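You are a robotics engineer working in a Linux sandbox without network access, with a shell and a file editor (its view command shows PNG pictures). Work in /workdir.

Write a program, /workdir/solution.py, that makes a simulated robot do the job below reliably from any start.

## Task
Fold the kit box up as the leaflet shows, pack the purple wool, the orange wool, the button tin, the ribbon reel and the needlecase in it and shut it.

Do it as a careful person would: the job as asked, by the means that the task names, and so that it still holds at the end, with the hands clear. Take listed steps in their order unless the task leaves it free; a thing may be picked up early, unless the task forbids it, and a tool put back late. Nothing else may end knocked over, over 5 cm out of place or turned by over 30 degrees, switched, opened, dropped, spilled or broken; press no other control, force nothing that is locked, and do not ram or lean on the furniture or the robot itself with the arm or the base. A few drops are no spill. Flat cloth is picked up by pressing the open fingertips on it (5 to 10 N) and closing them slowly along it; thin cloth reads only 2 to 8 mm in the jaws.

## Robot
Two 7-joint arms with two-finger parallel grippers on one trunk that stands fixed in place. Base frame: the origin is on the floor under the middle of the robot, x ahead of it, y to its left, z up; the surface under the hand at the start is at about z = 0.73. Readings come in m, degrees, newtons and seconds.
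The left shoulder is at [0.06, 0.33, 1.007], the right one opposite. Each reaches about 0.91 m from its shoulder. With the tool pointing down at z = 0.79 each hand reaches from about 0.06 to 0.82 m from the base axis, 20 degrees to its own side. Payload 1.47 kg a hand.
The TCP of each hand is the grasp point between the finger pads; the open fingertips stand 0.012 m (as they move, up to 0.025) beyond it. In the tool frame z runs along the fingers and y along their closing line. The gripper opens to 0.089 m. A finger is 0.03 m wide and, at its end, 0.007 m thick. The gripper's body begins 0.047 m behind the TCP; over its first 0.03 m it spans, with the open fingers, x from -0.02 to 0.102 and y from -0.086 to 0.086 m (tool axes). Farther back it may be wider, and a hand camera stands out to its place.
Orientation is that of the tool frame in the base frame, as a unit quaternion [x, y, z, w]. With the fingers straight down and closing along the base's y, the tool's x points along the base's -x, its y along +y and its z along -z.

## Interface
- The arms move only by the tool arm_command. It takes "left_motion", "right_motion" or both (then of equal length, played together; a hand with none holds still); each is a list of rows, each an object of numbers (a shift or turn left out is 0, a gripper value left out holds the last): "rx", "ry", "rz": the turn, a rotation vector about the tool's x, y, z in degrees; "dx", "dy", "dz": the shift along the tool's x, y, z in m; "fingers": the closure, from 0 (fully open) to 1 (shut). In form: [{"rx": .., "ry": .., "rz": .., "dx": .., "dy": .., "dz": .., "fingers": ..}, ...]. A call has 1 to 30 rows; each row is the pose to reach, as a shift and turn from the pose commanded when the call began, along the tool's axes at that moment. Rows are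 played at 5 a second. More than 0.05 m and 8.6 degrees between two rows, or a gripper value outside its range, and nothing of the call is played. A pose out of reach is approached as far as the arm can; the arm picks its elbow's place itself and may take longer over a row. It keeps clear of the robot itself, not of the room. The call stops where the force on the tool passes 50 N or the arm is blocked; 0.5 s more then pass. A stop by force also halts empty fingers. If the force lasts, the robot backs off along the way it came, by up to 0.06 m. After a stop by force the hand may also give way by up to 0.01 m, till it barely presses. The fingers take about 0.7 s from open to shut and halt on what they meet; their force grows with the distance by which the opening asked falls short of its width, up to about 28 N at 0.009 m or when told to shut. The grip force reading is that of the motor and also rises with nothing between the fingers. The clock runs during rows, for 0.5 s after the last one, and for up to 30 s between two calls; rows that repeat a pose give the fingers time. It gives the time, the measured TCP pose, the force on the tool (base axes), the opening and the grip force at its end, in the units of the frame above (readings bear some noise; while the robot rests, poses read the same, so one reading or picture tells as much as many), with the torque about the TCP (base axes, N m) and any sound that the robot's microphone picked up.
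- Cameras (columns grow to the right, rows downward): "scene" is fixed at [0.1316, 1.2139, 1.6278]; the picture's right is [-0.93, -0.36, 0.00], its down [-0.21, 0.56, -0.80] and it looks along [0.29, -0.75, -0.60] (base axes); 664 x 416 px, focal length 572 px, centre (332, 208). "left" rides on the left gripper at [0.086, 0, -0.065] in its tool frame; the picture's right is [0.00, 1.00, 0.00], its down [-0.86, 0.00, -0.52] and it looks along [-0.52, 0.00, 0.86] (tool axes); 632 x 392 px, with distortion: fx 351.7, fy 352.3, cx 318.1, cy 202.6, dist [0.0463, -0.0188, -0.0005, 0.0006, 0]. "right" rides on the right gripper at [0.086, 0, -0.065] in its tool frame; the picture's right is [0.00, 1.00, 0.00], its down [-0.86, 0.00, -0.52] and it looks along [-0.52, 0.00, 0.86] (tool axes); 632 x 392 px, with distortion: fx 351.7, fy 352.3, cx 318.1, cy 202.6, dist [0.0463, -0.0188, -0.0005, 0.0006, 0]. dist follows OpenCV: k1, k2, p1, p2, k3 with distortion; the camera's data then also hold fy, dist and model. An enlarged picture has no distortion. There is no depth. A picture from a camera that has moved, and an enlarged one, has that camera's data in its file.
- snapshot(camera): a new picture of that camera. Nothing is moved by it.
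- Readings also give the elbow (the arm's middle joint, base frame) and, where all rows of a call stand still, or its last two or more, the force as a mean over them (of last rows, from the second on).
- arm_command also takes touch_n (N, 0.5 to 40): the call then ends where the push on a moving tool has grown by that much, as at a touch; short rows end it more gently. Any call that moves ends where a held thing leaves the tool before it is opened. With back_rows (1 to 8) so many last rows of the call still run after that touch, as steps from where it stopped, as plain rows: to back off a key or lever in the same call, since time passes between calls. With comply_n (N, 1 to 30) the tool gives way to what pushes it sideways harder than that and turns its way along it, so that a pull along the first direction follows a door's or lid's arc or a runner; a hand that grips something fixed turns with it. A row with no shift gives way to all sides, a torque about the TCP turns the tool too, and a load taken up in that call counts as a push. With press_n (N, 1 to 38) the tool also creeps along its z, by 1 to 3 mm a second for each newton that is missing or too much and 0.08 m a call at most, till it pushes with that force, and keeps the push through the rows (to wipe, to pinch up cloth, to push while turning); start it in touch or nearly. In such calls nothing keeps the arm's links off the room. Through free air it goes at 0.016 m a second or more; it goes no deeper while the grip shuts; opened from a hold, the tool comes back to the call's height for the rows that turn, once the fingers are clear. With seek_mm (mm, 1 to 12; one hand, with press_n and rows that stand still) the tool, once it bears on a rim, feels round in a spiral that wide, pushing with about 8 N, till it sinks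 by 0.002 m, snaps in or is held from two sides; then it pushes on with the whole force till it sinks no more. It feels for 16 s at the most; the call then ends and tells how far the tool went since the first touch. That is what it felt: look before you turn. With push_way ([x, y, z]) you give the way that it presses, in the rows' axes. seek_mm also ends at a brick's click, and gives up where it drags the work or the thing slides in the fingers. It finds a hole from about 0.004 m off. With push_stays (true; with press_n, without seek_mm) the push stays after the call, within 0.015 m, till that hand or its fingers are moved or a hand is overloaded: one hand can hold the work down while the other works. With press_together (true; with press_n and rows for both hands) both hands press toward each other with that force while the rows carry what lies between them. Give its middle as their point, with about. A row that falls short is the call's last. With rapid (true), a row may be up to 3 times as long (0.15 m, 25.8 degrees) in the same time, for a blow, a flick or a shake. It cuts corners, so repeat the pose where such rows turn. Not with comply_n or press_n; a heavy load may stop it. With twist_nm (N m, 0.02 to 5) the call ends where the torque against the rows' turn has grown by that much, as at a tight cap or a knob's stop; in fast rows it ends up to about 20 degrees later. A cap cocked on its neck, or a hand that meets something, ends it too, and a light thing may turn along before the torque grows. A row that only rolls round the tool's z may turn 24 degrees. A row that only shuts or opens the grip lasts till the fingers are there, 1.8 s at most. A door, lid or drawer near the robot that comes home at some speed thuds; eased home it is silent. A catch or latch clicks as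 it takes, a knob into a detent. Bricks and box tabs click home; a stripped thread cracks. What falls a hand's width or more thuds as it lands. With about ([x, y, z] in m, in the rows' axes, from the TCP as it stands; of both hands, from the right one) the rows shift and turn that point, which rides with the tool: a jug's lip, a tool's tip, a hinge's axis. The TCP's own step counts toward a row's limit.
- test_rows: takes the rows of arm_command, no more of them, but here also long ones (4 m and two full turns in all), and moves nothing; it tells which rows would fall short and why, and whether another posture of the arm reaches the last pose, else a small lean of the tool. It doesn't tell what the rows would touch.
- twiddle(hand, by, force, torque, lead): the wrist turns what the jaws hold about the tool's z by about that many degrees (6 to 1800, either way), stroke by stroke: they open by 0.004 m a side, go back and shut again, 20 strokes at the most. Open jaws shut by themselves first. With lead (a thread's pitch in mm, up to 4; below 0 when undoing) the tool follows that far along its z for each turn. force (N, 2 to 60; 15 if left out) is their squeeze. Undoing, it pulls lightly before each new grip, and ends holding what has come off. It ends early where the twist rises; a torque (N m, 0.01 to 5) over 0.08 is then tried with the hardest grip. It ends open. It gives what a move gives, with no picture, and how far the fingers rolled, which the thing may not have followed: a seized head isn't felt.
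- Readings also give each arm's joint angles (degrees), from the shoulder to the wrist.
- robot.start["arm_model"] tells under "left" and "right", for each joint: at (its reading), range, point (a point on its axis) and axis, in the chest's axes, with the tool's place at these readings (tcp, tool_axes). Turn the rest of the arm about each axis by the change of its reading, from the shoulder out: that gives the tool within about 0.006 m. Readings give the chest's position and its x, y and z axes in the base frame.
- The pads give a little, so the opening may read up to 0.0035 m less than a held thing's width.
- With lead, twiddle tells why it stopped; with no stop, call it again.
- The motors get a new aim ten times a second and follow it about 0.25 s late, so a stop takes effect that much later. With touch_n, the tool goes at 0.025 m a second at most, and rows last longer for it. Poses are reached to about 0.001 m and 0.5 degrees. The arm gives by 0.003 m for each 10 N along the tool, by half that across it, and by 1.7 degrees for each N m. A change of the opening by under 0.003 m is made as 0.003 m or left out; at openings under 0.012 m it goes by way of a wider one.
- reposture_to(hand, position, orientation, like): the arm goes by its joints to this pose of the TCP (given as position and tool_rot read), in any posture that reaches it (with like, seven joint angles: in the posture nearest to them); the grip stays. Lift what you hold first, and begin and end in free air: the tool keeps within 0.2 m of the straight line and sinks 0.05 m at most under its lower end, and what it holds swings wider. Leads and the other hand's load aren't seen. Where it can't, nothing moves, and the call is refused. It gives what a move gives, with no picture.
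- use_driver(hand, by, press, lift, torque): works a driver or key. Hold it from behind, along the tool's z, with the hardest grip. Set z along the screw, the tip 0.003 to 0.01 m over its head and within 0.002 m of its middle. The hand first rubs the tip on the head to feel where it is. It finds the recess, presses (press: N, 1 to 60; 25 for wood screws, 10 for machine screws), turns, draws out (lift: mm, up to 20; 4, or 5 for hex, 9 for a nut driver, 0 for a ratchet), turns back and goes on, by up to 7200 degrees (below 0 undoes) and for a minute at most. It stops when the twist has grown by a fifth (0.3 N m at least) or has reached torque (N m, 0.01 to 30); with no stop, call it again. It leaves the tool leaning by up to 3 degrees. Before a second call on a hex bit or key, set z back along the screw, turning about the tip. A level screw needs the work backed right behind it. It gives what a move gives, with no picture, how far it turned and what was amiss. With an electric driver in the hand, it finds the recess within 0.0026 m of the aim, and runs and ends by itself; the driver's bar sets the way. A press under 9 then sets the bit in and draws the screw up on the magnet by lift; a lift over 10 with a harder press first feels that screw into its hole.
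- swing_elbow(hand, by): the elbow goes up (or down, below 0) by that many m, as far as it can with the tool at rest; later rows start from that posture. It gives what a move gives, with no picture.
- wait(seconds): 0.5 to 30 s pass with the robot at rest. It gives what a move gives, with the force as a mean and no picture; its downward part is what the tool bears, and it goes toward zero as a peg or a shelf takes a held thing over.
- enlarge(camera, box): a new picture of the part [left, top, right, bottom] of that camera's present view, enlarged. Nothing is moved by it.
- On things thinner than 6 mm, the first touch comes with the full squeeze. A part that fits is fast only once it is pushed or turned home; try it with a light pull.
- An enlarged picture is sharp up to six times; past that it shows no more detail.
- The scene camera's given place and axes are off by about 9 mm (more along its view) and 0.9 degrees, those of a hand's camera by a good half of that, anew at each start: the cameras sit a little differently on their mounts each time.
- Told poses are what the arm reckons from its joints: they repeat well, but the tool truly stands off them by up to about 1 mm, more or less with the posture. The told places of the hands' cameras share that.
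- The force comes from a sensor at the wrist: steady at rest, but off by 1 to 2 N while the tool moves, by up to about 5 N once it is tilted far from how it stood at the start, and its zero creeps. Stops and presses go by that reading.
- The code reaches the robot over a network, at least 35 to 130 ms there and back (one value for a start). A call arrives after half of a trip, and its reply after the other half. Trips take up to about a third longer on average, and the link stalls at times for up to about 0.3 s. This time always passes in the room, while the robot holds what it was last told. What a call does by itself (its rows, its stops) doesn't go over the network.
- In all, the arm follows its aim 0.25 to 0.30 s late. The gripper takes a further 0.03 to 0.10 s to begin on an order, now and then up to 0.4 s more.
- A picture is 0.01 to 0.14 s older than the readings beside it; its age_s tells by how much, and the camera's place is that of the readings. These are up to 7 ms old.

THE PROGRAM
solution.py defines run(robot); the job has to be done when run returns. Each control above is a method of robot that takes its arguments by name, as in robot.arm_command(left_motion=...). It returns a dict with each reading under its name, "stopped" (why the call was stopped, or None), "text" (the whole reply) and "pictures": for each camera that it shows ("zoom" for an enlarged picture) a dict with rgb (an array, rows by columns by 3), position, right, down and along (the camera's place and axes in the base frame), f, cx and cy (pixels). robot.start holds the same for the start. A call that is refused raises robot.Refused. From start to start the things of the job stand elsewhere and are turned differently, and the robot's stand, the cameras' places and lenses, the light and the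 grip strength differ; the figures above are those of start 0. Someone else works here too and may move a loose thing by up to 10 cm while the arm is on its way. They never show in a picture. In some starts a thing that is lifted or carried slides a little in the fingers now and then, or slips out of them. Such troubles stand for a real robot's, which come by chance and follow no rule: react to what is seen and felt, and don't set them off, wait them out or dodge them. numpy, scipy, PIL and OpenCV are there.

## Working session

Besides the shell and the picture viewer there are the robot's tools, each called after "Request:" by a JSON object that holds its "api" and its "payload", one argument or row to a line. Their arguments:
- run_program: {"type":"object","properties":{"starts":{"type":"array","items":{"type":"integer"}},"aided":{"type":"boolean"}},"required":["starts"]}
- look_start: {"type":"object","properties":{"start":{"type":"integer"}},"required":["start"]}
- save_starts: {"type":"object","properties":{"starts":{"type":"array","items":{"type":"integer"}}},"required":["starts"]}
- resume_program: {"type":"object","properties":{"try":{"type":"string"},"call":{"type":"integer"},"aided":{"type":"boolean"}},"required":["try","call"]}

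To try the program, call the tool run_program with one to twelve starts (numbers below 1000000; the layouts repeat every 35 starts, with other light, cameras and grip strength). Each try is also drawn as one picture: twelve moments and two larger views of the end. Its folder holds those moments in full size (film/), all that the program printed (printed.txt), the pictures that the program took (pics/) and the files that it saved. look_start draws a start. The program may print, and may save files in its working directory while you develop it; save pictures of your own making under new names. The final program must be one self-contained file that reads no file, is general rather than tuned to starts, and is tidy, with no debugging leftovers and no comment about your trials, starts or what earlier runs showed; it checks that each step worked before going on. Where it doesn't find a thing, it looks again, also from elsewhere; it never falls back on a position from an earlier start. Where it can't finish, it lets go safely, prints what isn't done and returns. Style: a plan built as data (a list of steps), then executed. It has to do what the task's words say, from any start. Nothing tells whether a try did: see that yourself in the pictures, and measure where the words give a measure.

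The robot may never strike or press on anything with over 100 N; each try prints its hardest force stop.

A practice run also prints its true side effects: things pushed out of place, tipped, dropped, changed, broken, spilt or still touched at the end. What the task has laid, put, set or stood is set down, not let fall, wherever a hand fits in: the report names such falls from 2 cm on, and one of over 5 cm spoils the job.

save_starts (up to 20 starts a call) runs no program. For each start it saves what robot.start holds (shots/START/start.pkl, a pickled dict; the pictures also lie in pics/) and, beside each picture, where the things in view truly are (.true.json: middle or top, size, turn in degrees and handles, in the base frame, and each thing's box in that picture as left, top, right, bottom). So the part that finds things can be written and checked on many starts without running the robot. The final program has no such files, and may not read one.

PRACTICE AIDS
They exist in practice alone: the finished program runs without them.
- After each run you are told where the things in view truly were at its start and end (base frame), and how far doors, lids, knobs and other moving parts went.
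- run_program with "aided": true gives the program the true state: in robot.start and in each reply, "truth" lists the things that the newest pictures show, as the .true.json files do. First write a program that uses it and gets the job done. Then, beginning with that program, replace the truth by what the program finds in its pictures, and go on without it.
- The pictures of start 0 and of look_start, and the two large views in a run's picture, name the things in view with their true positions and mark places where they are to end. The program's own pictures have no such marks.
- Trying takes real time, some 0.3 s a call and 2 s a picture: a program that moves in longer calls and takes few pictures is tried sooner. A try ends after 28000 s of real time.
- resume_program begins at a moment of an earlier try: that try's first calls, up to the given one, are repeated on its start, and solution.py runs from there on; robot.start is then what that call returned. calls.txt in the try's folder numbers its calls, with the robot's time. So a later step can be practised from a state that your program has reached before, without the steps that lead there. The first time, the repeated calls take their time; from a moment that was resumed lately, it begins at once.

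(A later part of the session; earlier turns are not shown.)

```bash
cd /workdir && ls && cat lib0.py && cat lib1.py && cat e1.py && cat mk.sh last.sh
```

```text
__pycache__
e1.py
geo.py
last.sh
lib0.py
lib1.py
mk.sh
mock.py
mont.py
pics
rect.py
runs
shots
solution.py
start0
import numpy as np, cv2, json, time
from scipy.spatial.transform import Rotation as Rot, Slerp
np.set_printoptions(precision=4,suppress=True,linewidth=200)
def rz(a): return Rot.from_euler('z',a,degrees=True)
def rx(a): return Rot.from_euler('x',a,degrees=True)
def ry(a): return Rot.from_euler('y',a,degrees=True)
DOWN=Rot.from_quat([0,1,0,0])
A=lambda *a: np.array(a,float)
WIDE=0.0889
def tipz(w):
    y=w/2+0.026003-0.035
    return 0.012+np.sqrt(0.055**2-y*y)-0.042039
HANDS=('left','right')
class Rig:
    def __init__(s,robot):
        s.robot=robot; s.r=robot.start; s.cmd={}; s.w={}
        s.truth={}
        s.note(robot.start)
        for h in HANDS:
            s.sync(h); s.w[h]=s.r[h+'_opening']
    def note(s,r):
        if 'left_position' in r: s.r=r
        s.cur={}
        for t in r.get('truth',[]): s.truth[t['name']]=t; s.cur[t['name']]=t
        return r
    def pose(s,h): return np.array(s.r[h+'_position']),Rot.from_quat(s.r[h+'_tool_rot'])
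    def sync(s,h): s.cmd[h]=s.pose(h)
    def force(s,h): return np.array(s.r.get(h+'_mean force',s.r[h+'_contact_force']))
    def rows(s,paths,**kw):
        n=max(len(p) for p in paths.values())
        paths={h:list(p)+[p[-1]]*(n-len(p)) for h,p in paths.items()}
        for i in range(0,n,30):
            args={}
            for h,p in paths.items():
                p0,R0=s.cmd[h]; rows=[]
                for q,R,w in p[i:i+30]:
                    d=R0.inv().apply(q-p0); a=(R0.inv()*R).as_rotvec(degrees=True)
                    rows.append(dict(dx=float(d[0]),dy=float(d[1]),dz=float(d[2]),rx=float(a[0]),ry=float(a[1]),rz=float(a[2]),fingers=float(np.clip(1-(w+0.0004)/WIDE,0,1)) if w>0 else 1.0))
                args[h+'_motion']=rows
            r=s.note(s.robot.arm_command(**args,**kw))
            for h,p in paths.items():
                q,R,w=p[i:i+30][-1]; s.cmd[h]=(q,R); s.w[h]=w
            if r['stopped'] and 'left the tool' in r['stopped']:
                print('STOP',r['stopped'][:50]); k=i+int(r['stopped'].split('row ')[1].split()[0])-1
                for h in paths: s.sync(h)
                return s.rows({h:p[max(k,i+1):] or p[-1:] for h,p in paths.items()},**kw)
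            if r['stopped']:
                if 'force' in r['stopped'] and 'touch_n' not in kw: print(r['stopped']); raise RuntimeError('force')
                if 'touch_n' not in kw: print('STOP',r['stopped'])
                for h in paths: s.sync(h)
                return r
            for h in paths:
                e=np.linalg.norm(s.pose(h)[0]-s.cmd[h][0])
                if e>0.04 or "out of reach" in r["text"] or "short" in r["text"]: print('SHORT',h,round(e,4),[l for l in r['text'].split('\n') if 'short' in l or 'reach' in l]); raise RuntimeError('short')
        return r
    def go(s,left=None,right=None,step=0.03,turn=8,hold=0,**kw):
        """each: list of waypoints (p,R,w); the hands pass their waypoints together"""
        W={h:(p if isinstance(p,list) else [p]) for h,p in (('left',left),('right',right)) if p is not None}
        m=max(len(p) for p in W.values())
        W={h:[s.cmd[h]+(s.w[h],)]+p+[p[-1]]*(m-len(p)) for h,p in W.items()}
        out={h:[] for h in W}
        for k in range(m):
            n=1
            for h,p in W.items():
                (a,Ra,wa),(b,Rb,wb)=p[k],p[k+1]
                n=max(n,int(np.ceil(np.linalg.norm(b-a)/step-1e-6)),int(np.ceil((Ra.inv()*Rb).magnitude()*57.296/turn-1e-6)),int(np.ceil(abs(wb-wa)/0.03)))
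            for h,p in W.items():
                (a,Ra,wa),(b,Rb,wb)=p[k],p[k+1]
                v=(Ra.inv()*Rb).as_rotvec()
                for i in range(1,n+1):
                    t=i/n; out[h].append((a+(b-a)*t,Ra*Rot.from_rotvec(v*t),wa+(wb-wa)*t))
        for h in out: out[h]+=[out[h][-1]]*hold
        return s.rows(out,**kw)
    def jump(s,h,pose,like=None):
        sg=1 if h=='right' else -1
        if like is None: like=[sg*np.degrees(np.arctan2(pose[0][1]+sg*0.33,pose[0][0]-0.06)),20,0,85,0,60,0]
        kw={} if like is None else {'like':[float(x) for x in like]}
        r=s.note(s.robot.reposture_to(hand=h,position=[float(x) for x in pose[0]],orientation=[float(x) for x in pose[1].as_quat()],**kw))
        s.sync(h)
        return r
    def snap(s,cam='scene',box=None):
        r=s.note(s.robot.snapshot(camera=cam) if box is None else s.robot.enlarge(camera=cam,box=[int(b) for b in box]))
        return r['pictures'][cam if box is None else 'zoom']
    def zoom(s,P,size=0.35):
        c=s.robot.start['pictures'].get('scene') if 'scene' in s.robot.start['pictures'] else None
        if c is None:
            if not hasattr(s,'sc'): s.sc=s.snap('scene')
            c=s.sc
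        d=P-c['position']; z=d@c['along']; x=c['cx']+c['f']*(d@c['right'])/z; y=c['cy']+c['f']*(d@c['down'])/z
        w=c['f']*size/z/2; h=w*0.625
        x=np.clip(x,w,664-w); y=np.clip(y,h,416-h)
        return s.snap('scene',[x-w,y-h,x+w,y+h])
    def angles(s):
        short=lambda n: ''.join(w[0] for w in n.split()[2:]).upper()
        b=s.cur.get('kit box')
        return ' '.join(f"{short(n)}={t['now']:.0f}" for n,t in sorted(s.cur.items()) if 'now' in t)+(f" box={b['centre']} {b['yaw']} tilt {b['tilt']}" if b else '')
    def say(s,tag,B=None):
        f=lambda h: np.round(B.R.inv().apply(s.force(h)) if B else s.force(h),1)
        a=s.angles().split(' box='); new=[x for x in a[0].split() if x.replace('-0','0') not in getattr(s,'old',[])]; s.old=[x.replace('-0','0') for x in a[0].split()]
        b=a[1] if len(a)>1 and a[1]!=getattr(s,'oldb','') else ''; s.oldb=a[1] if len(a)>1 else ''
        ff=lambda h:','.join(f'{x:.1f}' for x in f(h)) if np.linalg.norm(f(h))>0.45 else '-'
        print(f"[{s.r['time_s']:.0f}] {tag}: L {ff('left')} R {ff('right')} {' '.join(new)} {b}")
        builtins.print(tag,*[np.round(s.r[h+'_joint angles']).astype(int) for h in HANDS],file=_jlog,flush=True)
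class Frame:
    def __init__(s,c,yaw): s.c=A(c[0],c[1],0.730); s.yaw=yaw; s.R=rz(yaw)
    def p(s,u,v,z): return s.c+s.R.apply(A(u,v,z)/1000)
    def inv(s,P): return s.R.inv().apply(P-s.c)*1000
    def at(s,uvz,R,w=0.0,local=(0,0,0)):
        """pose that puts the point `local` (mm, from the middle between the fingertips) at uvz; R in the box frame"""
        Rw=s.R*R
        return (s.p(*uvz)-Rw.apply(A(*local)/1000+A(0,0,tipz(w/1000))),Rw,w/1000)
def trueframe(g):
    b=g.truth['kit box']; return Frame(b['centre'],b['yaw'])
import builtins
_log=open('log.txt','w'); _jlog=open('joints.txt','w')
def print(*a): builtins.print(*a,file=_log,flush=True)
def tool(yaw,lu=0,lv=0):
    """tool pointing down, its top leaning by lu degrees toward +u and lv toward +v"""
    return Rot.from_rotvec([-lv,lu,0],degrees=True)*rz(yaw)*DOWN
def low(R,w=0):
    d=R.inv().apply([0,0,-1.]); sg=lambda x: 0 if abs(x)<1e-6 else np.sign(x)
    return (15*sg(d[0]),(w/2+6)*sg(d[1]),0)
def tip(g,B,h,local=(0,0,0)):
    p,Rm=g.pose(h); return B.inv(p+Rm.apply(A(*local)/1000+A(0,0,tipz(g.w[h]))))
def hold(g,B,h,uv,R,n=25,z=3):
    lo=low(R)
    g.go(**{h:[B.at((*uv,70),R,0,lo),B.at((*uv,z+7),R,0,lo)]})
    g.go(**{h:B.at((*uv,z),R,0,lo)},step=0.002)
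    lo=g.go(**{h:g.cmd[h]+(0,)},hold=8,press_n=n,push_stays=True,comply_n=1,push_way=[float(x) for x in g.cmd[h][1].inv().apply([0,0,-1.])]); g.sync(h)
def rise(g,h,dz=0.07):
    p,R=g.cmd[h]; g.go(**{h:(p+A(0,0,dz),R,g.w[h])},hold=1); print('rise err',(g.pose(h)[0]-g.cmd[h][0])*1000); g.sync(h)
def feel(g,B,h,uv,R,w,local):
    g.go(**{h:B.at((*uv,6),R,w,local)})
    g.go(**{h:B.at((*uv,-5),R,w,local)},touch_n=2,step=0.003)
    return tip(g,B,h,local)[2]
def shift(g,h,B,C,R,uv=(0,30)):
    g.go(**{h:[B.at((*uv,60),R,85),B.at((*uv,9),R,85)]})
    g.go(**{h:B.at((*uv,-1),R,85)},step=0.002); g.say('press')
    n=int(max(np.linalg.norm(C.c-B.c)/0.012,abs(C.yaw-B.yaw)/4))+1
    g.go(**{h:[Frame(B.c+(C.c-B.c)*t,B.yaw+(C.yaw-B.yaw)*t).at((*uv,-1),R,85) for t in np.linspace(0,1,n+1)[1:]]},hold=1); g.say('moved')
    rise(g,h); g.say('up')
def T(cam,lu=0,lv=0): return tool(cam+180,lu,lv)
def pad(B,uvz,R,w,n):
    """pose that puts the inner tip edge of the finger on side n at uvz"""
    sg=np.sign(R.apply([0,1,0])[:2]@n)
    return B.at(uvz,R,w,(0,sg*w/2,0))
class Crease:
    def __init__(s,B,H,n,L,cam): s.B=B; s.H=A(*H); s.n=A(*n); s.L=L; s.cam=cam
    def at(s,r,z,w=80,lean=0,side=1):
        return pad(s.B,(*(s.H+s.n*r),z),T(s.cam,*(s.n*lean)),w,s.n*side)
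def lift(g,h,C,comp=7,amax=70):
    B=C.B; L=C.L
    g.go(**{h:[C.at(L+7,70,80,3),C.at(L+7,7,80,3)]})
    goal=C.at(L+7,-5,80,3)
    g.go(**{h:goal},touch_n=2,step=0.003)
    z=-5+(g.pose(h)[0][2]-goal[0][2])*1000; print('table',round(z,1)); z-=1.5
    g.go(**{h:C.at(L-comp,z,80,3)},hold=1,step=0.004); g.say('edge',B)
    r=L-comp
    g.go(**{h:[C.at((r-t)*np.cos(t),z+(r-t)*np.sin(t),80,3) for t in np.radians(list(range(2,20,2))+list(range(20,amax+1,5)))]},hold=1); g.say('lifted',B)
    t=np.radians(amax)
    g.go(**{h:[C.at(r*np.cos(t)+12,z+r*np.sin(t)+3,80,3),C.at(L+5,z+r*np.sin(t),80,3)]},step=0.01)
def over(g,h,C,amax=178,stops=(),dwell=5):
    B=C.B; L=C.L; rho=0.75*L
    def arc(a):
        t=np.radians(a); return C.at(rho*np.cos(t)+1.5*np.sin(t),1.5+rho*np.sin(t)-1.5*np.cos(t))
    g.go(**{h:[C.at(L+3,4)]}); g.say('under',B)
    g.go(**{h:[C.at(0.9*L,4),C.at(0.6*L,0.5*L),arc(90)]},step=0.006,hold=1); g.say('90',B)
    a0=90
    for a in list(stops)+[amax]:
        g.go(**{h:[arc(x) for x in np.linspace(a0,a,int((a-a0)/9)+2)[1:]]},hold=1); g.say(f'arc {a}',B); a0=a
    g.note(g.robot.wait(seconds=dwell)); g.say('dwelt',B)
    g.go(**{h:[arc(x) for x in np.linspace(amax,80,8)[1:]]+[C.at(15,40),C.at(15,75)]}); g.say('released',B)
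def ear(g,h,B,s,e,deep=31,dwell=0):
    """s: side, e: end"""
    def at(u,dv,z=14,lu=0):
        R=T(0,s*lu,30*e); sg=np.sign(R.apply([0,1,0])[1]*-e)
        return B.at((s*u,e*(73.3+dv),z),R,0,(0,sg*7,0))
    g.go(**{h:[at(140,45,85,8),at(140,45,14,8)]}); g.say('ear start',B)
    g.go(**{h:[at(100,45,14,8),at(77,34,14,8)]},step=0.012); g.say('ear a',B)
    g.go(**{h:[at(58,15,14,2),at(53,-3,14,-3),at(53,-deep,14,-8)]},step=0.012,hold=1+dwell); g.say('ear c',B)
    g.go(**{h:[at(53,-3,14,-3),at(53,27),at(53,27,85)]},step=0.015); g.say('ear off',B)
def s_sides(g):
    B=trueframe(g)
    g.go(left=B.at((100,30,100),T(90),80),right=B.at((0,-50,70),T(-90,0,-25),0))
    hold(g,B,'right',(0,-50),T(-90,0,-25),35); g.say('hold',B)
    for s in (1,-1):
        C=Crease(trueframe(g),(96.5*s,0),(s,0),48.5,90)
        lift(g,'left',C,6); over(g,'left',C,175)
def s_ears(g):
    B=trueframe(g)
    g.go(left=B.at((0,50,90),T(90,0,25),0))
    hold(g,B,'left',(0,50),T(90,0,25),30); g.say('hold',B)
    rise(g,'right',0.09)
    B=trueframe(g)
    g.jump('right',B.at((120,-130,110),T(0,8,-30),0))
    ear(g,'right',B,1,-1)
    ear(g,'right',B,-1,-1)
def run(robot):
    g=Rig(robot); mock=type(robot).__name__=='Mock'
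    try:
        for i,f in enumerate(STAGES):
            if mock or i>=FROM: print('==',f.__name__); f(g)
    except Exception:
        import traceback; print(traceback.format_exc()[-600:])
        if mock: raise
        g.snap('left'); g.snap('right'); g.snap('scene')
def precrease(g,h,B):
    C=Crease(B,(0,-76.5),(0,-1),102,0)
    def top(phi,rho=38):
        t=np.radians(phi); return (-2-rho*np.sin(t)+2*np.cos(t),52+rho*np.cos(t)+2*np.sin(t))
    g.jump(h,C.at(107,90,60,30)); g.go(**{h:[C.at(107,15,60,30)]}); g.say('under',B)
    g.go(**{h:[C.at(88,22,60,30),C.at(72,50,55,30),C.at(50,70,50,25),C.at(25,84,45,15),C.at(*top(0),40)]},step=0.01,hold=1); g.say('90',B)
    for seg in ((15,30,45),(60,75)):
        g.go(**{h:[C.at(*top(p),40) for p in seg]},hold=1); g.say(f'pre {seg[-1]}',B)
    g.snap(h)
    g.go(**{h:[C.at(*top(p),40) for p in (60,45,30,15)]+[C.at(20,90,40),C.at(70,80,40)]},step=0.012); g.say('pre off',B)
def roll(g,h,B):
    C=Crease(B,(0,-76.5),(0,-1),102,0)
    def top(phi,rho=38):
        t=np.radians(phi); return (-4-rho*np.sin(t)+3*np.cos(t),52+rho*np.cos(t)+3*np.sin(t))
    def at(phi,lean,w=None,rho=38,back=1.5):
        r,z=top(phi,rho)
        if w is None: w=(back-r)/np.cos(np.radians(lean))
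        return C.at(r,z,w,lean,-1)
    g.go(**{h:[C.at(80,80,50,45,-1),C.at(80,62,50,45,-1)]}); g.say('roll start',B)
    g.go(**{h:[C.at(50,76,50,45,-1),C.at(20,86,50,45,-1),at(20,45,50),at(45,45,55),at(70,42,58)]},step=0.012,hold=1); g.say('roll 70',B)
    for phi,lean in ((90,33),(110,24),(130,16),(150,8),(165,3)):
        g.go(**{h:[at(phi,lean,rho=36)]},step=0.006,turn=4,hold=1); g.say(f'roll {phi} {g.r[h+"_opening"]*1000:.1f}/{g.w[h]*1000:.1f} {g.r[h+"_finger_force"]}',B)
        if phi in(110,165): g.snap(h)
    r=g.go(**{h:[B.at((0,-73.2,14),T(0),0)]},step=0.003,hold=5); g.say(f'squeeze {g.r[h+"_opening"]*1000:.1f} {g.r[h+"_finger_force"]}',B); print([l for l in r['text'].split('\n') if 'sound' in l or 'click' in l])
    g.go(**{h:[B.at((0,-73.2,14),T(0),40),B.at((0,-73.2,110),T(0),40)]},hold=1); g.say('roll off',B)
    g.snap(h); g.zoom(B.p(0,-50,30),0.35)
HOME=Frame((0.40,0.08),8)
def s_drag(g):
    B=trueframe(g); C=HOME
    R={'left':T(90,0,20),'right':T(-90,0,-20)}; v={'left':100,'right':-100}
    at=lambda F,h,z: F.at((0,v[h],z),R[h],0,low(R[h]))
    for h in HANDS: g.jump(h,at(B,h,100))
    g.go(**{h:at(B,h,10) for h in HANDS})
    g.go(**{h:at(B,h,-2) for h in HANDS},step=0.003); g.say('press',B)
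    n=int(max(np.linalg.norm(C.c-B.c)/0.005,abs(C.yaw-B.yaw)/1.5))+1
    Fs=[Frame(B.c+(C.c-B.c)*t,B.yaw+(C.yaw-B.yaw)*t) for t in np.linspace(0,1,n+1)[1:]]
    g.go(**{h:[at(F,h,-2) for F in Fs] for h in HANDS},hold=1); g.say('dragged',C)
    g.go(**{h:[at(C,h,6),at(C,h,60)] for h in HANDS},step=0.02); g.say('up',C)
def s_t(g):
    B=trueframe(g); h='left'
    g.go(left=B.at((0,170,60),T(180-24),0))
    for name,R,w in (('vert',T(180-24),0),('open',T(180-24),80),('tilt',T(180-24,20,0),0)):
        B=trueframe(g); lo=low(R,w) if name=='tilt' else (0,0,0)
        g.go(left=[B.at((0,30,30),R,w,lo),B.at((0,30,8),R,w,lo)]); g.go(left=B.at((0,30,0),R,w,lo),step=0.003,hold=1)
        for k in (1,2,3):
            g.go(left=B.at((0,30-k*12,0),R,w,lo),step=0.004); print(name,k*12,np.round(B.R.inv().apply(g.force(h)),1),np.round(B.inv(trueframe(g).c),1))
        g.go(left=B.at((0,-6,20),R,w,lo),step=0.01)
    B=trueframe(g)
    g.go(left=B.at((0,170,60),T(180-24),0))
    g.jump('right',B.at((0,-60,120),T(-90,0,-25),0))
    hold(g,B,'right',(0,-50),T(-90,0,-25),35); g.say('hold',B)
    for name,R,w in (('vert',T(180-24),0),('open',T(180-24),80),('tilt',T(180-24,20,0),0)):
        lo=low(R,w) if name=='tilt' else (0,0,0)
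        g.go(left=[B.at((0,170,30),R,w,lo),B.at((0,170,8),R,w,lo)]); g.go(left=B.at((0,170,0),R,w,lo),step=0.003,hold=1)
        for k in (1,2):
            g.go(left=B.at((0,170+k*15,0),R,w,lo),step=0.004); print(name,np.round(B.R.inv().apply(g.force(h)),1))
        g.go(left=B.at((0,200,20),R,w,lo),step=0.01)
STAGES=[s_t]; FROM=0
#!/bin/bash
cd /workdir; cat lib0.py "$@" > solution.py; python3 -m py_compile solution.py
#!/bin/bash
cd /workdir; d=$(ls -d runs/* | tail -1); echo $d; cut -c1-${1:-260} $d/log.txt; date +%T
```

```bash
cd /workdir && cat mock.py && cat mont.py && cat rect.py && cat geo.py; ls runs | tail -8
```

```text
"""kinematic stand-in for the robot: reach, joint limits, clearance between the arms"""
import pickle,sys,numpy as np,runpy,os
from scipy.spatial.transform import Rotation as Rot
from scipy.spatial import cKDTree
S=pickle.load(open('/workdir/shots/8/start.pkl','rb'))
CH=np.array([0,0,1.007])
def rod(a,t):
    K=np.array([[0,-a[2],a[1]],[a[2],0,-a[0]],[-a[1],a[0],0]]); return np.eye(3)+np.sin(t)*K+(1-np.cos(t))*K@K
class Arm:
    def __init__(s,h):
        m=S['arm_model'][h]; s.q0=np.radians(m['at']); s.lim=np.radians(m['range']); s.P=np.array(m['point'])+CH; s.A=np.array(m['axis']); s.A/=np.linalg.norm(s.A,axis=1)[:,None]
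        s.t=np.array(m['tcp'])+CH; s.R=Rot.from_matrix(np.array(m['tool_axes']).T).as_matrix(); s.q=s.q0.copy()
    def fk(s,q):
        R=np.eye(3); t=np.zeros(3); P=[];A=[]
        for i in range(7):
            P.append(R@s.P[i]+t); A.append(R@s.A[i]); r=rod(s.A[i],q[i]-s.q0[i]); t=t+R@(s.P[i]-r@s.P[i]); R=R@r
        return R@s.t+t,R@s.R,np.array(P),np.array(A)
    def ik(s,p,R,q=None,n=40):
        q=(s.q if q is None else q).copy()
        for k in range(n):
            t,M,P,A=s.fk(q); e=np.r_[p-t,0.3*Rot.from_matrix(R@M.T).as_rotvec()]
            if np.linalg.norm(e)<1e-4 and k>1: break
            J=np.vstack([np.cross(A,t-P).T,0.3*A.T]); Ji=J.T@np.linalg.inv(J@J.T+2e-5*np.eye(6))
            d=Ji@e+(np.eye(7)-Ji@J)@(np.array([0,0,-0.1*q[2],0,-0.03*q[4],0,0]))*(k<3)
            d*=min(1,0.3/np.abs(d).max()); q=np.clip(q+d,s.lim[:,0],s.lim[:,1])
        return q,np.linalg.norm(e)
def tipz(w): y=w/2+0.026003-0.035; return 0.012+np.sqrt(0.055**2-y*y)-0.042039
def box(x0,x1,y0,y1,z0,z1,d=12):
    g=lambda a,b: np.linspace(a,b,max(2,int(abs(b-a)/d)+1))
    return np.stack(np.meshgrid(g(x0,x1),g(y0,y1),g(z0,z1)),-1).reshape(-1,3)/1000
def shape(w):
    t=tipz(w)*1000; w=w*1000; out=[]
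    for sg in (1,-1):
        for dz in (0,12,24,36,48): out.append(box(-15,15,sg*w/2,sg*(w/2+7+0.42*dz),t-dz,t-dz))
    k=max(52,w/2+42)
    out+=[box(-20,20,-k,k,-77,-40),box(20,102,-45,45,-95,-47),box(-38,38,-52,52,-160,-77)]
    return np.vstack(out)
class Mock:
    class Refused(Exception): pass
    def __init__(s,truth):
        s.arm={h:Arm(h) for h in('left','right')}; s.cmd={h:a.fk(a.q)[:2] for h,a in s.arm.items()}; s.w={h:0.0885 for h in s.arm}; s.t=0; s.truth=truth; s.n=0
        s.start=dict(s.reply(),pictures=S['pictures'],arm_model=S['arm_model']); s.worst={}
    def reply(s,stopped=None):
        r=dict(stopped=stopped,text='',time_s=s.t,truth=s.truth,pictures={})
        for h,a in s.arm.items():
            p,R=s.cmd[h]; r.update({h+'_position':p.tolist(),h+'_tool_rot':Rot.from_matrix(R).as_quat().tolist(),h+'_contact_force':[0,0,0],h+'_moment':[0,0,0],h+'_opening':s.w[h],h+'_finger_force':0,h+'_joint angles':np.degrees(a.q).tolist()})
        return r
    def body(s,h):
        a=s.arm[h]; t,M,P,A=a.fk(a.q); pts=shape(s.w[h])@M.T+t; rad=np.zeros(len(pts))
        for u,v,r in ((t-0.18*M[:,2],t-0.26*M[:,2],0.045),(t-0.25*M[:,2],P[5],0.05),(P[5],P[3],0.05),(P[3],P[0],0.06)):
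            l=np.linspace(u,v,10); pts=np.vstack([pts,l]); rad=np.r_[rad,[r]*10]
        return pts,rad
    def check(s,err):
        (a,ra),(b,rb)=s.body('left'),s.body('right')
        d=np.linalg.norm(a[:,None]-b[None],axis=2)-ra[:,None]-rb[None]
        w=s.worst; w['gap']=min(w.get('gap',9),d.min())
        for h,pts,rad in (('left',a,ra),('right',b,rb)):
            ar=s.arm[h]; P=ar.fk(ar.q)[2]; m=np.degrees(np.minimum(ar.q-ar.lim[:,0],ar.lim[:,1]-ar.q)); k=h[0]
            w[k+'reach']=max(w.get(k+'reach',0),np.linalg.norm(P[5]-P[0])); w[k+'err']=max(w.get(k+'err',0),err.get(h,0))
            if m.min()<w.get(k+'lim',(999,))[0]: w[k+'lim']=(m.min(),int(m.argmin())+1)
            w[k+'low']=min(w.get(k+'low',9),(pts[:,2]-rad)[len(pts)-len(shape(0)[150:])-40:].min()-0.73)
    def report(s,tag):
        w=s.worst; s.worst={}
        if not w: return
        o=f"{tag:22s} t={s.t:4.0f} gap {w['gap']*1000:4.0f}"
        for k in 'lr': o+=f" | {k} reach {w[k+'reach']*1000:3.0f} j{w[k+'lim'][1]} {w[k+'lim'][0]:3.0f} low {w[k+'low']*1000:3.0f}"+(f" ERR {w[k+'err']*1000:.0f}" if w[k+'err']>0.001 else '')
        sys.stdout.write(o+'\n')
    def arm_command(s,left_motion=None,right_motion=None,**kw):
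        M={h:m for h,m in(('left',left_motion),('right',right_motion)) if m}; c0=dict(s.cmd); n=len(list(M.values())[0]); stop=None; assert n<=30
        for i in range(n):
            err={}
            for h,m in M.items():
                r=m[i]; p0,R0=c0[h]; p=p0+R0@[r.get(k,0) for k in('dx','dy','dz')]; R=R0@Rot.from_rotvec([r.get(k,0) for k in('rx','ry','rz')],degrees=True).as_matrix()
                if 'fingers' in r: s.w[h]=max(0,0.0889*(1-r['fingers'])-0.0004)
                if 'touch_n' in kw:
                    low=(shape(s.w[h])@R.T+p)[:,2].min()
                    if low<0.730: p=p+[0,0,0.730-low]; stop='touch'
                s.cmd[h]=(p,R); a=s.arm[h]; a.q,err[h]=a.ik(p,R)
            s.t+=0.2
            if i%2 or i==n-1 or stop: s.check(err)
            if stop: break
        s.t+=0.6; return s.reply(stop)
    def reposture_to(s,hand,position,orientation,like=None):
        a=s.arm[hand]; p=np.array(position); R=Rot.from_quat(orientation).as_matrix(); best=None
        for j7 in (-150,-50,50,150):
            q=a.q0.copy(); q[6]=np.radians(j7); q[0]=a.A[0][2]*np.arctan2(p[1]-a.P[0][1],p[0]-a.P[0][0]); q[[2,4]]=0; q,e=a.ik(p,R,q,100)
            c=e*1e3+abs(q[2])+abs(q[4])
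            if best is None or c<best[2]: best=(q,e,c)
        a.q=best[0]; s.cmd[hand]=(p,R); s.t+=3; s.check({hand:best[1]}); return s.reply()
    def wait(s,seconds): s.t+=seconds; return s.reply()
    def snapshot(s,camera): return dict(s.reply(),pictures={camera:S['pictures'][camera]})
    def enlarge(s,camera,box): return dict(s.reply(),pictures={'zoom':S['pictures'][camera]})
if __name__=='__main__':
    x,y,yaw=map(float,sys.argv[1:4]); tags=sys.argv[4:]
    os.makedirs('/tmp/mock',exist_ok=True); os.chdir('/tmp/mock')
    m=Mock([dict(name='kit box',centre=[x,y,0.731],yaw=yaw,tilt=0)])
    G=runpy.run_path('/workdir/solution.py')
    def say(self,tag,B=None):
        if any(tag.startswith(t) for t in tags) or not tags: m.report(tag)
    G['Rig'].say=say
    G['run'](m); m.report('end')
import sys,cv2,numpy as np,glob,os
# mont.py [run dir or index] cols scale names...   -> pics/m.png
def main(d,cols,w,names,gain=1.0):
    if not names: cv2.imwrite("/workdir/pics/m.png",np.zeros((8,8,3),np.uint8)); return
    ims=[]
    for f in names:
        im=cv2.imread(f); h=int(w*0.625); im=cv2.resize(im,(w,h),interpolation=cv2.INTER_AREA if w<im.shape[1] else cv2.INTER_CUBIC)
        im=np.clip(255*(im/255.)**(1/gain),0,255).astype(np.uint8)
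        cv2.putText(im,os.path.basename(f)[:-4],(4,16),0,0.5,(0,255,255),1); ims.append(im)
    while len(ims)%cols: ims.append(ims[0]*0)
    cv2.imwrite('/workdir/pics/m.png',np.vstack([np.hstack(ims[i:i+cols]) for i in range(0,len(ims),cols)]))
if __name__=='__main__':
    a=sys.argv[1]
    runs=sorted(glob.glob('/workdir/runs/*'))
    d=runs[int(a)] if a.startswith('-') else [r for r in runs if os.path.basename(r).startswith(a)][-1]
    cols=int(sys.argv[2]); w=int(sys.argv[3])
    pats=sys.argv[4:]
    fs=[f for f in sorted(glob.glob(d+'/pics/*.png')) if not os.path.basename(f).startswith('000')]
    if pats and pats[0].startswith('last'): fs=fs[-int(pats[0][4:]):]
    elif pats and ':' in pats[0]:
        i,j=pats[0].split(':'); fs=fs[int(i) if i else None:int(j) if j else None]
    elif pats: fs=[f for p in pats for f in sorted(glob.glob(d+'/'+(p if '/' in p else 'pics/'+p)+'*.png'))]
    print(d,len(fs))
    main(d,cols,w,fs,float(os.environ.get('G',1.2)))
import json,numpy as np,cv2
def proj(cam,P):
    d=P-np.array(cam['position']); x=d@np.array(cam['right']); y=d@np.array(cam['down']); z=d@np.array(cam['along'])
    x=x/z;y=y/z
    if 'dist' in cam:
        k1,k2,p1,p2,k3=cam['dist']; r=x*x+y*y; g=1+k1*r+k2*r*r+k3*r**3
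        x,y=x*g+2*p1*x*y+p2*(r+2*x*x),y*g+p1*(r+2*y*y)+2*p2*x*y
    return np.stack([cam['f']*x+cam['cx'],cam.get('fy',cam['f'])*y+cam['cy']],-1)
if __name__=='__main__':
    d='runs/004_start6/pics/'
    c=np.array([0.567,0.165]);y=np.radians(125)
    sc=3000
    u,v=np.meshgrid(np.arange(-0.17,0.17,1/sc),np.arange(0.33,-0.2,-1/sc))
    P=np.stack([c[0]+u*np.cos(y)-v*np.sin(y),c[1]+u*np.sin(y)+v*np.cos(y),u*0+0.733],-1)
    out=np.zeros(u.shape+(3,));W=np.zeros(u.shape)
    for n in ['012_zoom','013_zoom','014_zoom','015_zoom']:
        cam=json.load(open(d+n+'.json')); im=cv2.imread(d+n+'.png'); q=proj(cam,P).astype(np.float32)-0.5
        w=cv2.remap(np.ones(im.shape[:2],np.float32),q[...,0],q[...,1],1)
        out+=cv2.remap(im,q[...,0],q[...,1],cv2.INTER_LINEAR); W+=w
    out=(out/np.maximum(W,1e-3)[...,None]).clip(0,255).astype(np.uint8)
    for a in range(-160,170,20):
        x=int((a/1000+0.17)*sc); cv2.line(out,(x,0),(x,12),(0,0,255),1); cv2.putText(out,str(a),(x-12,26),0,0.4,(0,255,255),1)
    for a in range(-200,330,20):
        x=int((0.33-a/1000)*sc); cv2.line(out,(0,x),(12,x),(0,0,255),1); cv2.putText(out,str(a),(14,x+4),0,0.4,(0,255,255),1)
    cv2.imwrite('pics/rect.png',out)
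    g=out.astype(float); m=((g[...,2]-g[...,0])>5).astype(np.uint8)
    m=cv2.morphologyEx(m,cv2.MORPH_OPEN,np.ones((3,3)))
    cs,_=cv2.findContours(m,cv2.RETR_LIST,cv2.CHAIN_APPROX_NONE)
    for cc in sorted(cs,key=cv2.contourArea)[::-1][:3]:
        p=cv2.approxPolyDP(cc,2.0,True)[:,0]
        print([(round(x/3-170,1),round(330-yy/3,1)) for x,yy in p.tolist()])
import json,numpy as np,glob,collections
acc=collections.defaultdict(list); leaf=[]
for s in range(35):
    T={}
    for f in glob.glob(f'shots/{s}/pics/*.true.json'):
        for t in json.load(open(f))['things']: T[t['name']]=t
    b=T['kit box']; c=np.array(b['centre']); y=np.radians(b['yaw'])
    # refine yaw with left/right or front/back pivots
    R=np.array([[np.cos(y),np.sin(y),0],[-np.sin(y),np.cos(y),0],[0,0,1]])
    for n,t in T.items():
        if 'moves' in t:
            acc[n].append(np.r_[R@(t['centre']-c),R@(t['pivot']-c),R@t['axis'],R@(t['handles'][0]-c) if 'handles' in t else [0,0,0]])
        elif n=='kit box inside': acc[n].append(np.r_[R@(t['top']-c),np.zeros(9)])
    print(s,b['centre'],b['yaw'],[ (n,T[n].get('centre'),T[n].get('size'),T[n].get('yaw')) for n in T if 'kit' not in n and n not in('purple wool','orange wool','button tin','ribbon reel','needlecase')], [T[n]['size'] for n in('purple wool','orange wool','button tin','ribbon reel','needlecase')] if s<3 else '')
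np.set_printoptions(precision=1,suppress=True,linewidth=200)
for n,a in acc.items(): print(f'{n:28s}',len(a),np.mean(a,0)*1000)
026_start8
027_start8
028_start8
029_start8
030_start8
031_start8
032_start8
033_start8
```

```bash
cd /workdir && ls pics | head -50; ls runs/0{30,31,32}_start8; cat runs/031_start8/calls.txt | head -70; cat runs/031_start8/log.txt | cut -c1-200
```

```text
a.png
all0.png
all1.png
all2.png
b.png
m.png
m1.png
rect.png
runs/030_start8:
calls.txt
film
film.png
joints.txt
log.txt
pics
printed.txt
solution.py

runs/031_start8:
calls.txt
film
film.png
joints.txt
log.txt
pics
printed.txt
solution.py

runs/032_start8:
calls.txt
film
film.png
joints.txt
log.txt
pics
printed.txt
solution.py
1 5.1 s reposture_to
2 9.9 s reposture_to
3 11.2 s arm_command
4 12.6 s arm_command
5 14.4 s arm_command
6 15.8 s arm_command
7 17.4 s arm_command
8 18.6 s arm_command
9 19.9 s arm_command
10 22.3 s arm_command
11 23.9 s arm_command
12 25.4 s arm_command
13 27.0 s arm_command
14 31.8 s arm_command
15 33.5 s arm_command
16 34.5 s arm_command
17 37.9 s arm_command
18 41.2 s arm_command
19 46.7 s wait
20 49.3 s arm_command
21 51.9 s arm_command
22 53.2 s arm_command
23 54.8 s arm_command
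24 59.6 s arm_command
25 61.2 s arm_command
26 62.2 s arm_command
27 65.5 s arm_command
28 68.9 s arm_command
29 74.4 s wait
30 77.0 s arm_command
31 78.6 s arm_command
32 79.8 s arm_command
33 81.2 s arm_command
34 83.6 s arm_command
35 84.9 s arm_command
36 87.4 s reposture_to
37 89.0 s arm_command
38 91.1 s arm_command
39 94.3 s arm_command
40 97.0 s arm_command
41 100.4 s arm_command
42 102.3 s arm_command
43 104.7 s arm_command
44 107.5 s arm_command
45 109.4 s arm_command
46 110.8 s arm_command
47 112.4 s arm_command
48 117.2 s arm_command
49 119.6 s arm_command
50 121.2 s reposture_to
51 122.5 s arm_command
52 126.5 s arm_command
53 127.9 s arm_command
54 129.1 s arm_command
55 129.1 s snapshot
56 132.1 s arm_command
57 134.1 s arm_command
58 137.4 s arm_command
59 138.8 s arm_command
60 140.2 s arm_command
61 140.2 s snapshot
62 142.2 s arm_command
63 143.6 s arm_command
64 144.8 s arm_command
65 144.8 s snapshot
66 146.8 s arm_command
67 149.4 s arm_command
68 149.4 s snapshot
69 149.5 s enlarge
== s_drag
[13] press: L -3.1,0.8,10.9 R -4.4,-0.9,9.2 BW=0 FW=-0 IW=0 LBE=0 LFE=-0 L=0 RBE=0 RFE=-0 WT=0 [0.447, 0.132, 0.731] 24.0 tilt 0
[14] dragged: L 0.7,4.2,10.0 R 3.5,1.0,8.1 LS=0 [0.423, 0.097, 0.731] 17.0 tilt 0
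[16] up: L - R -  [0.422, 0.096, 0.732] 16.0 tilt 0
== s_sides
[22] hold: L - R -4.1,-0.6,27.8 RFE=0 RS=0 [0.422, 0.096, 0.731] 16.0 tilt 0
table 0.0
[27] edge: L 9.9,-2.2,-0.6 R -2.2,0.6,35.0 RS=2 
[32] lifted: L 6.9,-0.3,6.2 R -2.3,0.8,34.8 RS=66 
[34] under: L 0.0,0.1,0.6 R -2.6,1.0,35.3 RS=30 
[38] 90: L 2.8,-0.5,-1.8 R -2.6,0.8,35.1 RS=89 
[41] arc 175: L 12.9,1.0,16.7 R -5.1,0.4,35.8 RBE=-24 RFE=-24 RS=145 
[47] dwelt: L 12.5,0.8,15.8 R -5.2,0.4,35.8 RBE=-36 RFE=-36 RS=149 
[49] released: L - R -3.0,0.3,35.5 RBE=-16 RFE=-16 RS=86 
table 0.8
[55] edge: L -8.9,0.3,5.0 R -2.5,0.8,34.6 LBE=0 
[60] lifted: L -11.1,4.0,12.7 R -0.5,1.1,33.4 LS=62 [0.423, 0.097, 0.731] 16.0 tilt 0
[62] under: L -0.1,-0.2,0.5 R -1.1,0.8,33.8 LS=28 
[66] 90: L -2.7,-0.3,-1.8 R -1.1,0.8,33.9 LS=87 
[69] arc 175: L -19.9,5.4,23.0 R 4.7,2.3,34.3 LBE=-53 LFE=-53 LS=154 [0.423, 0.096, 0.731] 16.0 tilt 0
[74] dwelt: L -16.7,4.4,17.9 R 4.9,2.1,34.0 LBE=-74 LFE=-75 LS=160 [0.424, 0.096, 0.731] 16.0 tilt 0
[77] released: L - R -0.8,-0.4,35.8 LBE=-41 LFE=-41 LS=93 
== s_ears
[84] hold: L -2.7,0.4,26.6 R -0.2,-0.0,34.9 RBE=-16 
rise err [ -6.3  -3.8 -21.2]
[89] ear start: L 0.8,-1.2,27.8 R -  
[91] ear a: L -2.5,-0.4,32.9 R - RFE=46 
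[94] ear c: L 0.6,-0.9,28.2 R -1.1,-0.2,0.3 LBE=-40 RFE=135 RS=82 
[97] ear off: L -2.4,-1.0,32.8 R - RFE=70 
[100] ear start: L 0.6,-0.9,28.0 R - LFE=-40 
[102] ear a: L -0.8,5.4,31.6 R 1.1,-2.7,0.4 FW=0 LFE=40 LS=86 [0.422, 0.101, 0.731] 14.0 tilt 0
[105] ear c: L -0.5,5.4,30.9 R - LFE=126 LS=87 RFE=70 
[108] ear off: L -0.5,5.2,30.9 R -0.4,0.2,-0.1 LBE=-40 LFE=64 LS=86 
== s_front
table 0.6
[112] edge: L -0.4,5.1,30.6 R -2.8,-6.9,3.7 RFE=70 
[117] lifted: L -0.4,5.0,30.8 R - FW=2 LBE=-40 LS=84 WT=-2 [0.422, 0.1, 0.731] 14.0 tilt 0
[120] front rest: L -0.4,5.1,30.5 R -0.4,0.1,0.2 IW=-1 
== s_roll
[122] under: L -0.1,4.9,30.5 R -  
[126] 90: L -0.3,4.9,30.7 R - LBE=-40 WT=-1 
[128] pre 45: L 0.1,4.9,30.3 R -0.7,-0.8,0.4  
[129] pre 75: L 1.4,9.5,32.0 R -3.5,-10.7,14.6  
[132] pre off: L -0.4,5.4,31.0 R -0.4,0.2,0.1 IW=-1 
[134] roll start: L -0.6,5.2,31.5 R -0.6,0.2,0.0 LBE=-40 
[137] roll 70: L -0.2,5.0,30.9 R -0.5,0.0,-0.1 RFE=70 
[139] roll 90 49.6/49.5 0.2: L -0.1,4.9,30.7 R -  
[140] roll 110 44.8/44.2 0.0: L -0.2,4.8,30.8 R -  
[142] roll 130 35.9/36.4 0.0: L -0.1,4.8,30.6 R -  
[144] roll 150 27.4/26.4 0.0: L -0.2,4.7,30.6 R -  
[145] roll 165 18.1/17.7 0.0: L -0.1,4.7,30.4 R -  
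[147] squeeze 0.0 22.7: L -0.1,4.6,30.6 R -  
[]
[149] roll off: L -0.0,4.5,30.3 R - LBE=-40 
```

View /workdir/start0/pics/000_scene.png

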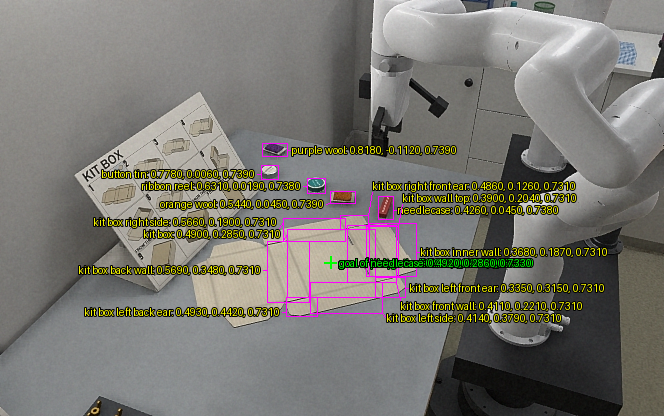

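```bash
cd /workdir && ls -la pics/ && ls runs/00{1,2,3,4}_*/pics | head -80
```

```text
total 23096
drwxr-xr-x 2 agent agent    4096 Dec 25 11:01 .
drwxr-xr-x 7 agent agent    4096 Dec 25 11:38 ..
-rw-r--r-- 1 agent agent 2078890 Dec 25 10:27 a.png
-rw-r--r-- 1 agent agent 4777266 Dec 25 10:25 all0.png
-rw-r--r-- 1 agent agent 4970899 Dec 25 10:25 all1.png
-rw-r--r-- 1 agent agent 4158683 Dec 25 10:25 all2.png
-rw-r--r-- 1 agent agent 2496168 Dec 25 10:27 b.png
-rw-r--r-- 1 agent agent  985339 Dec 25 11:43 m.png
-rw-r--r-- 1 agent agent 2757499 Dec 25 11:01 m1.png
-rw-r--r-- 1 agent agent 1399677 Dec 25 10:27 rect.png
runs/003_start6/pics:
000_left.json
000_left.png
000_right.json
000_right.png
000_scene.json
000_scene.png
001_zoom.json
001_zoom.png
003_left.json
003_left.png
004_zoom.json
004_zoom.png
005_zoom.json
005_zoom.png
006_zoom.json
006_zoom.png
007_zoom.json
007_zoom.png
008_scene.json
008_scene.png

runs/004_start6/pics:
000_left.json
000_left.png
000_right.json
000_right.png
000_scene.json
000_scene.png
002_left.json
002_left.png
003_zoom.json
003_zoom.png
004_zoom.json
004_zoom.png
005_zoom.json
005_zoom.png
006_zoom.json
006_zoom.png
008_left.json
008_left.png
011_left.json
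011_left.png
012_zoom.json
012_zoom.png
013_zoom.json
013_zoom.png
014_zoom.json
014_zoom.png
015_zoom.json
015_zoom.pngls: cannot access 'runs/001_*/pics': No such file or directory
ls: cannot access 'runs/002_*/pics': No such file or directory
```

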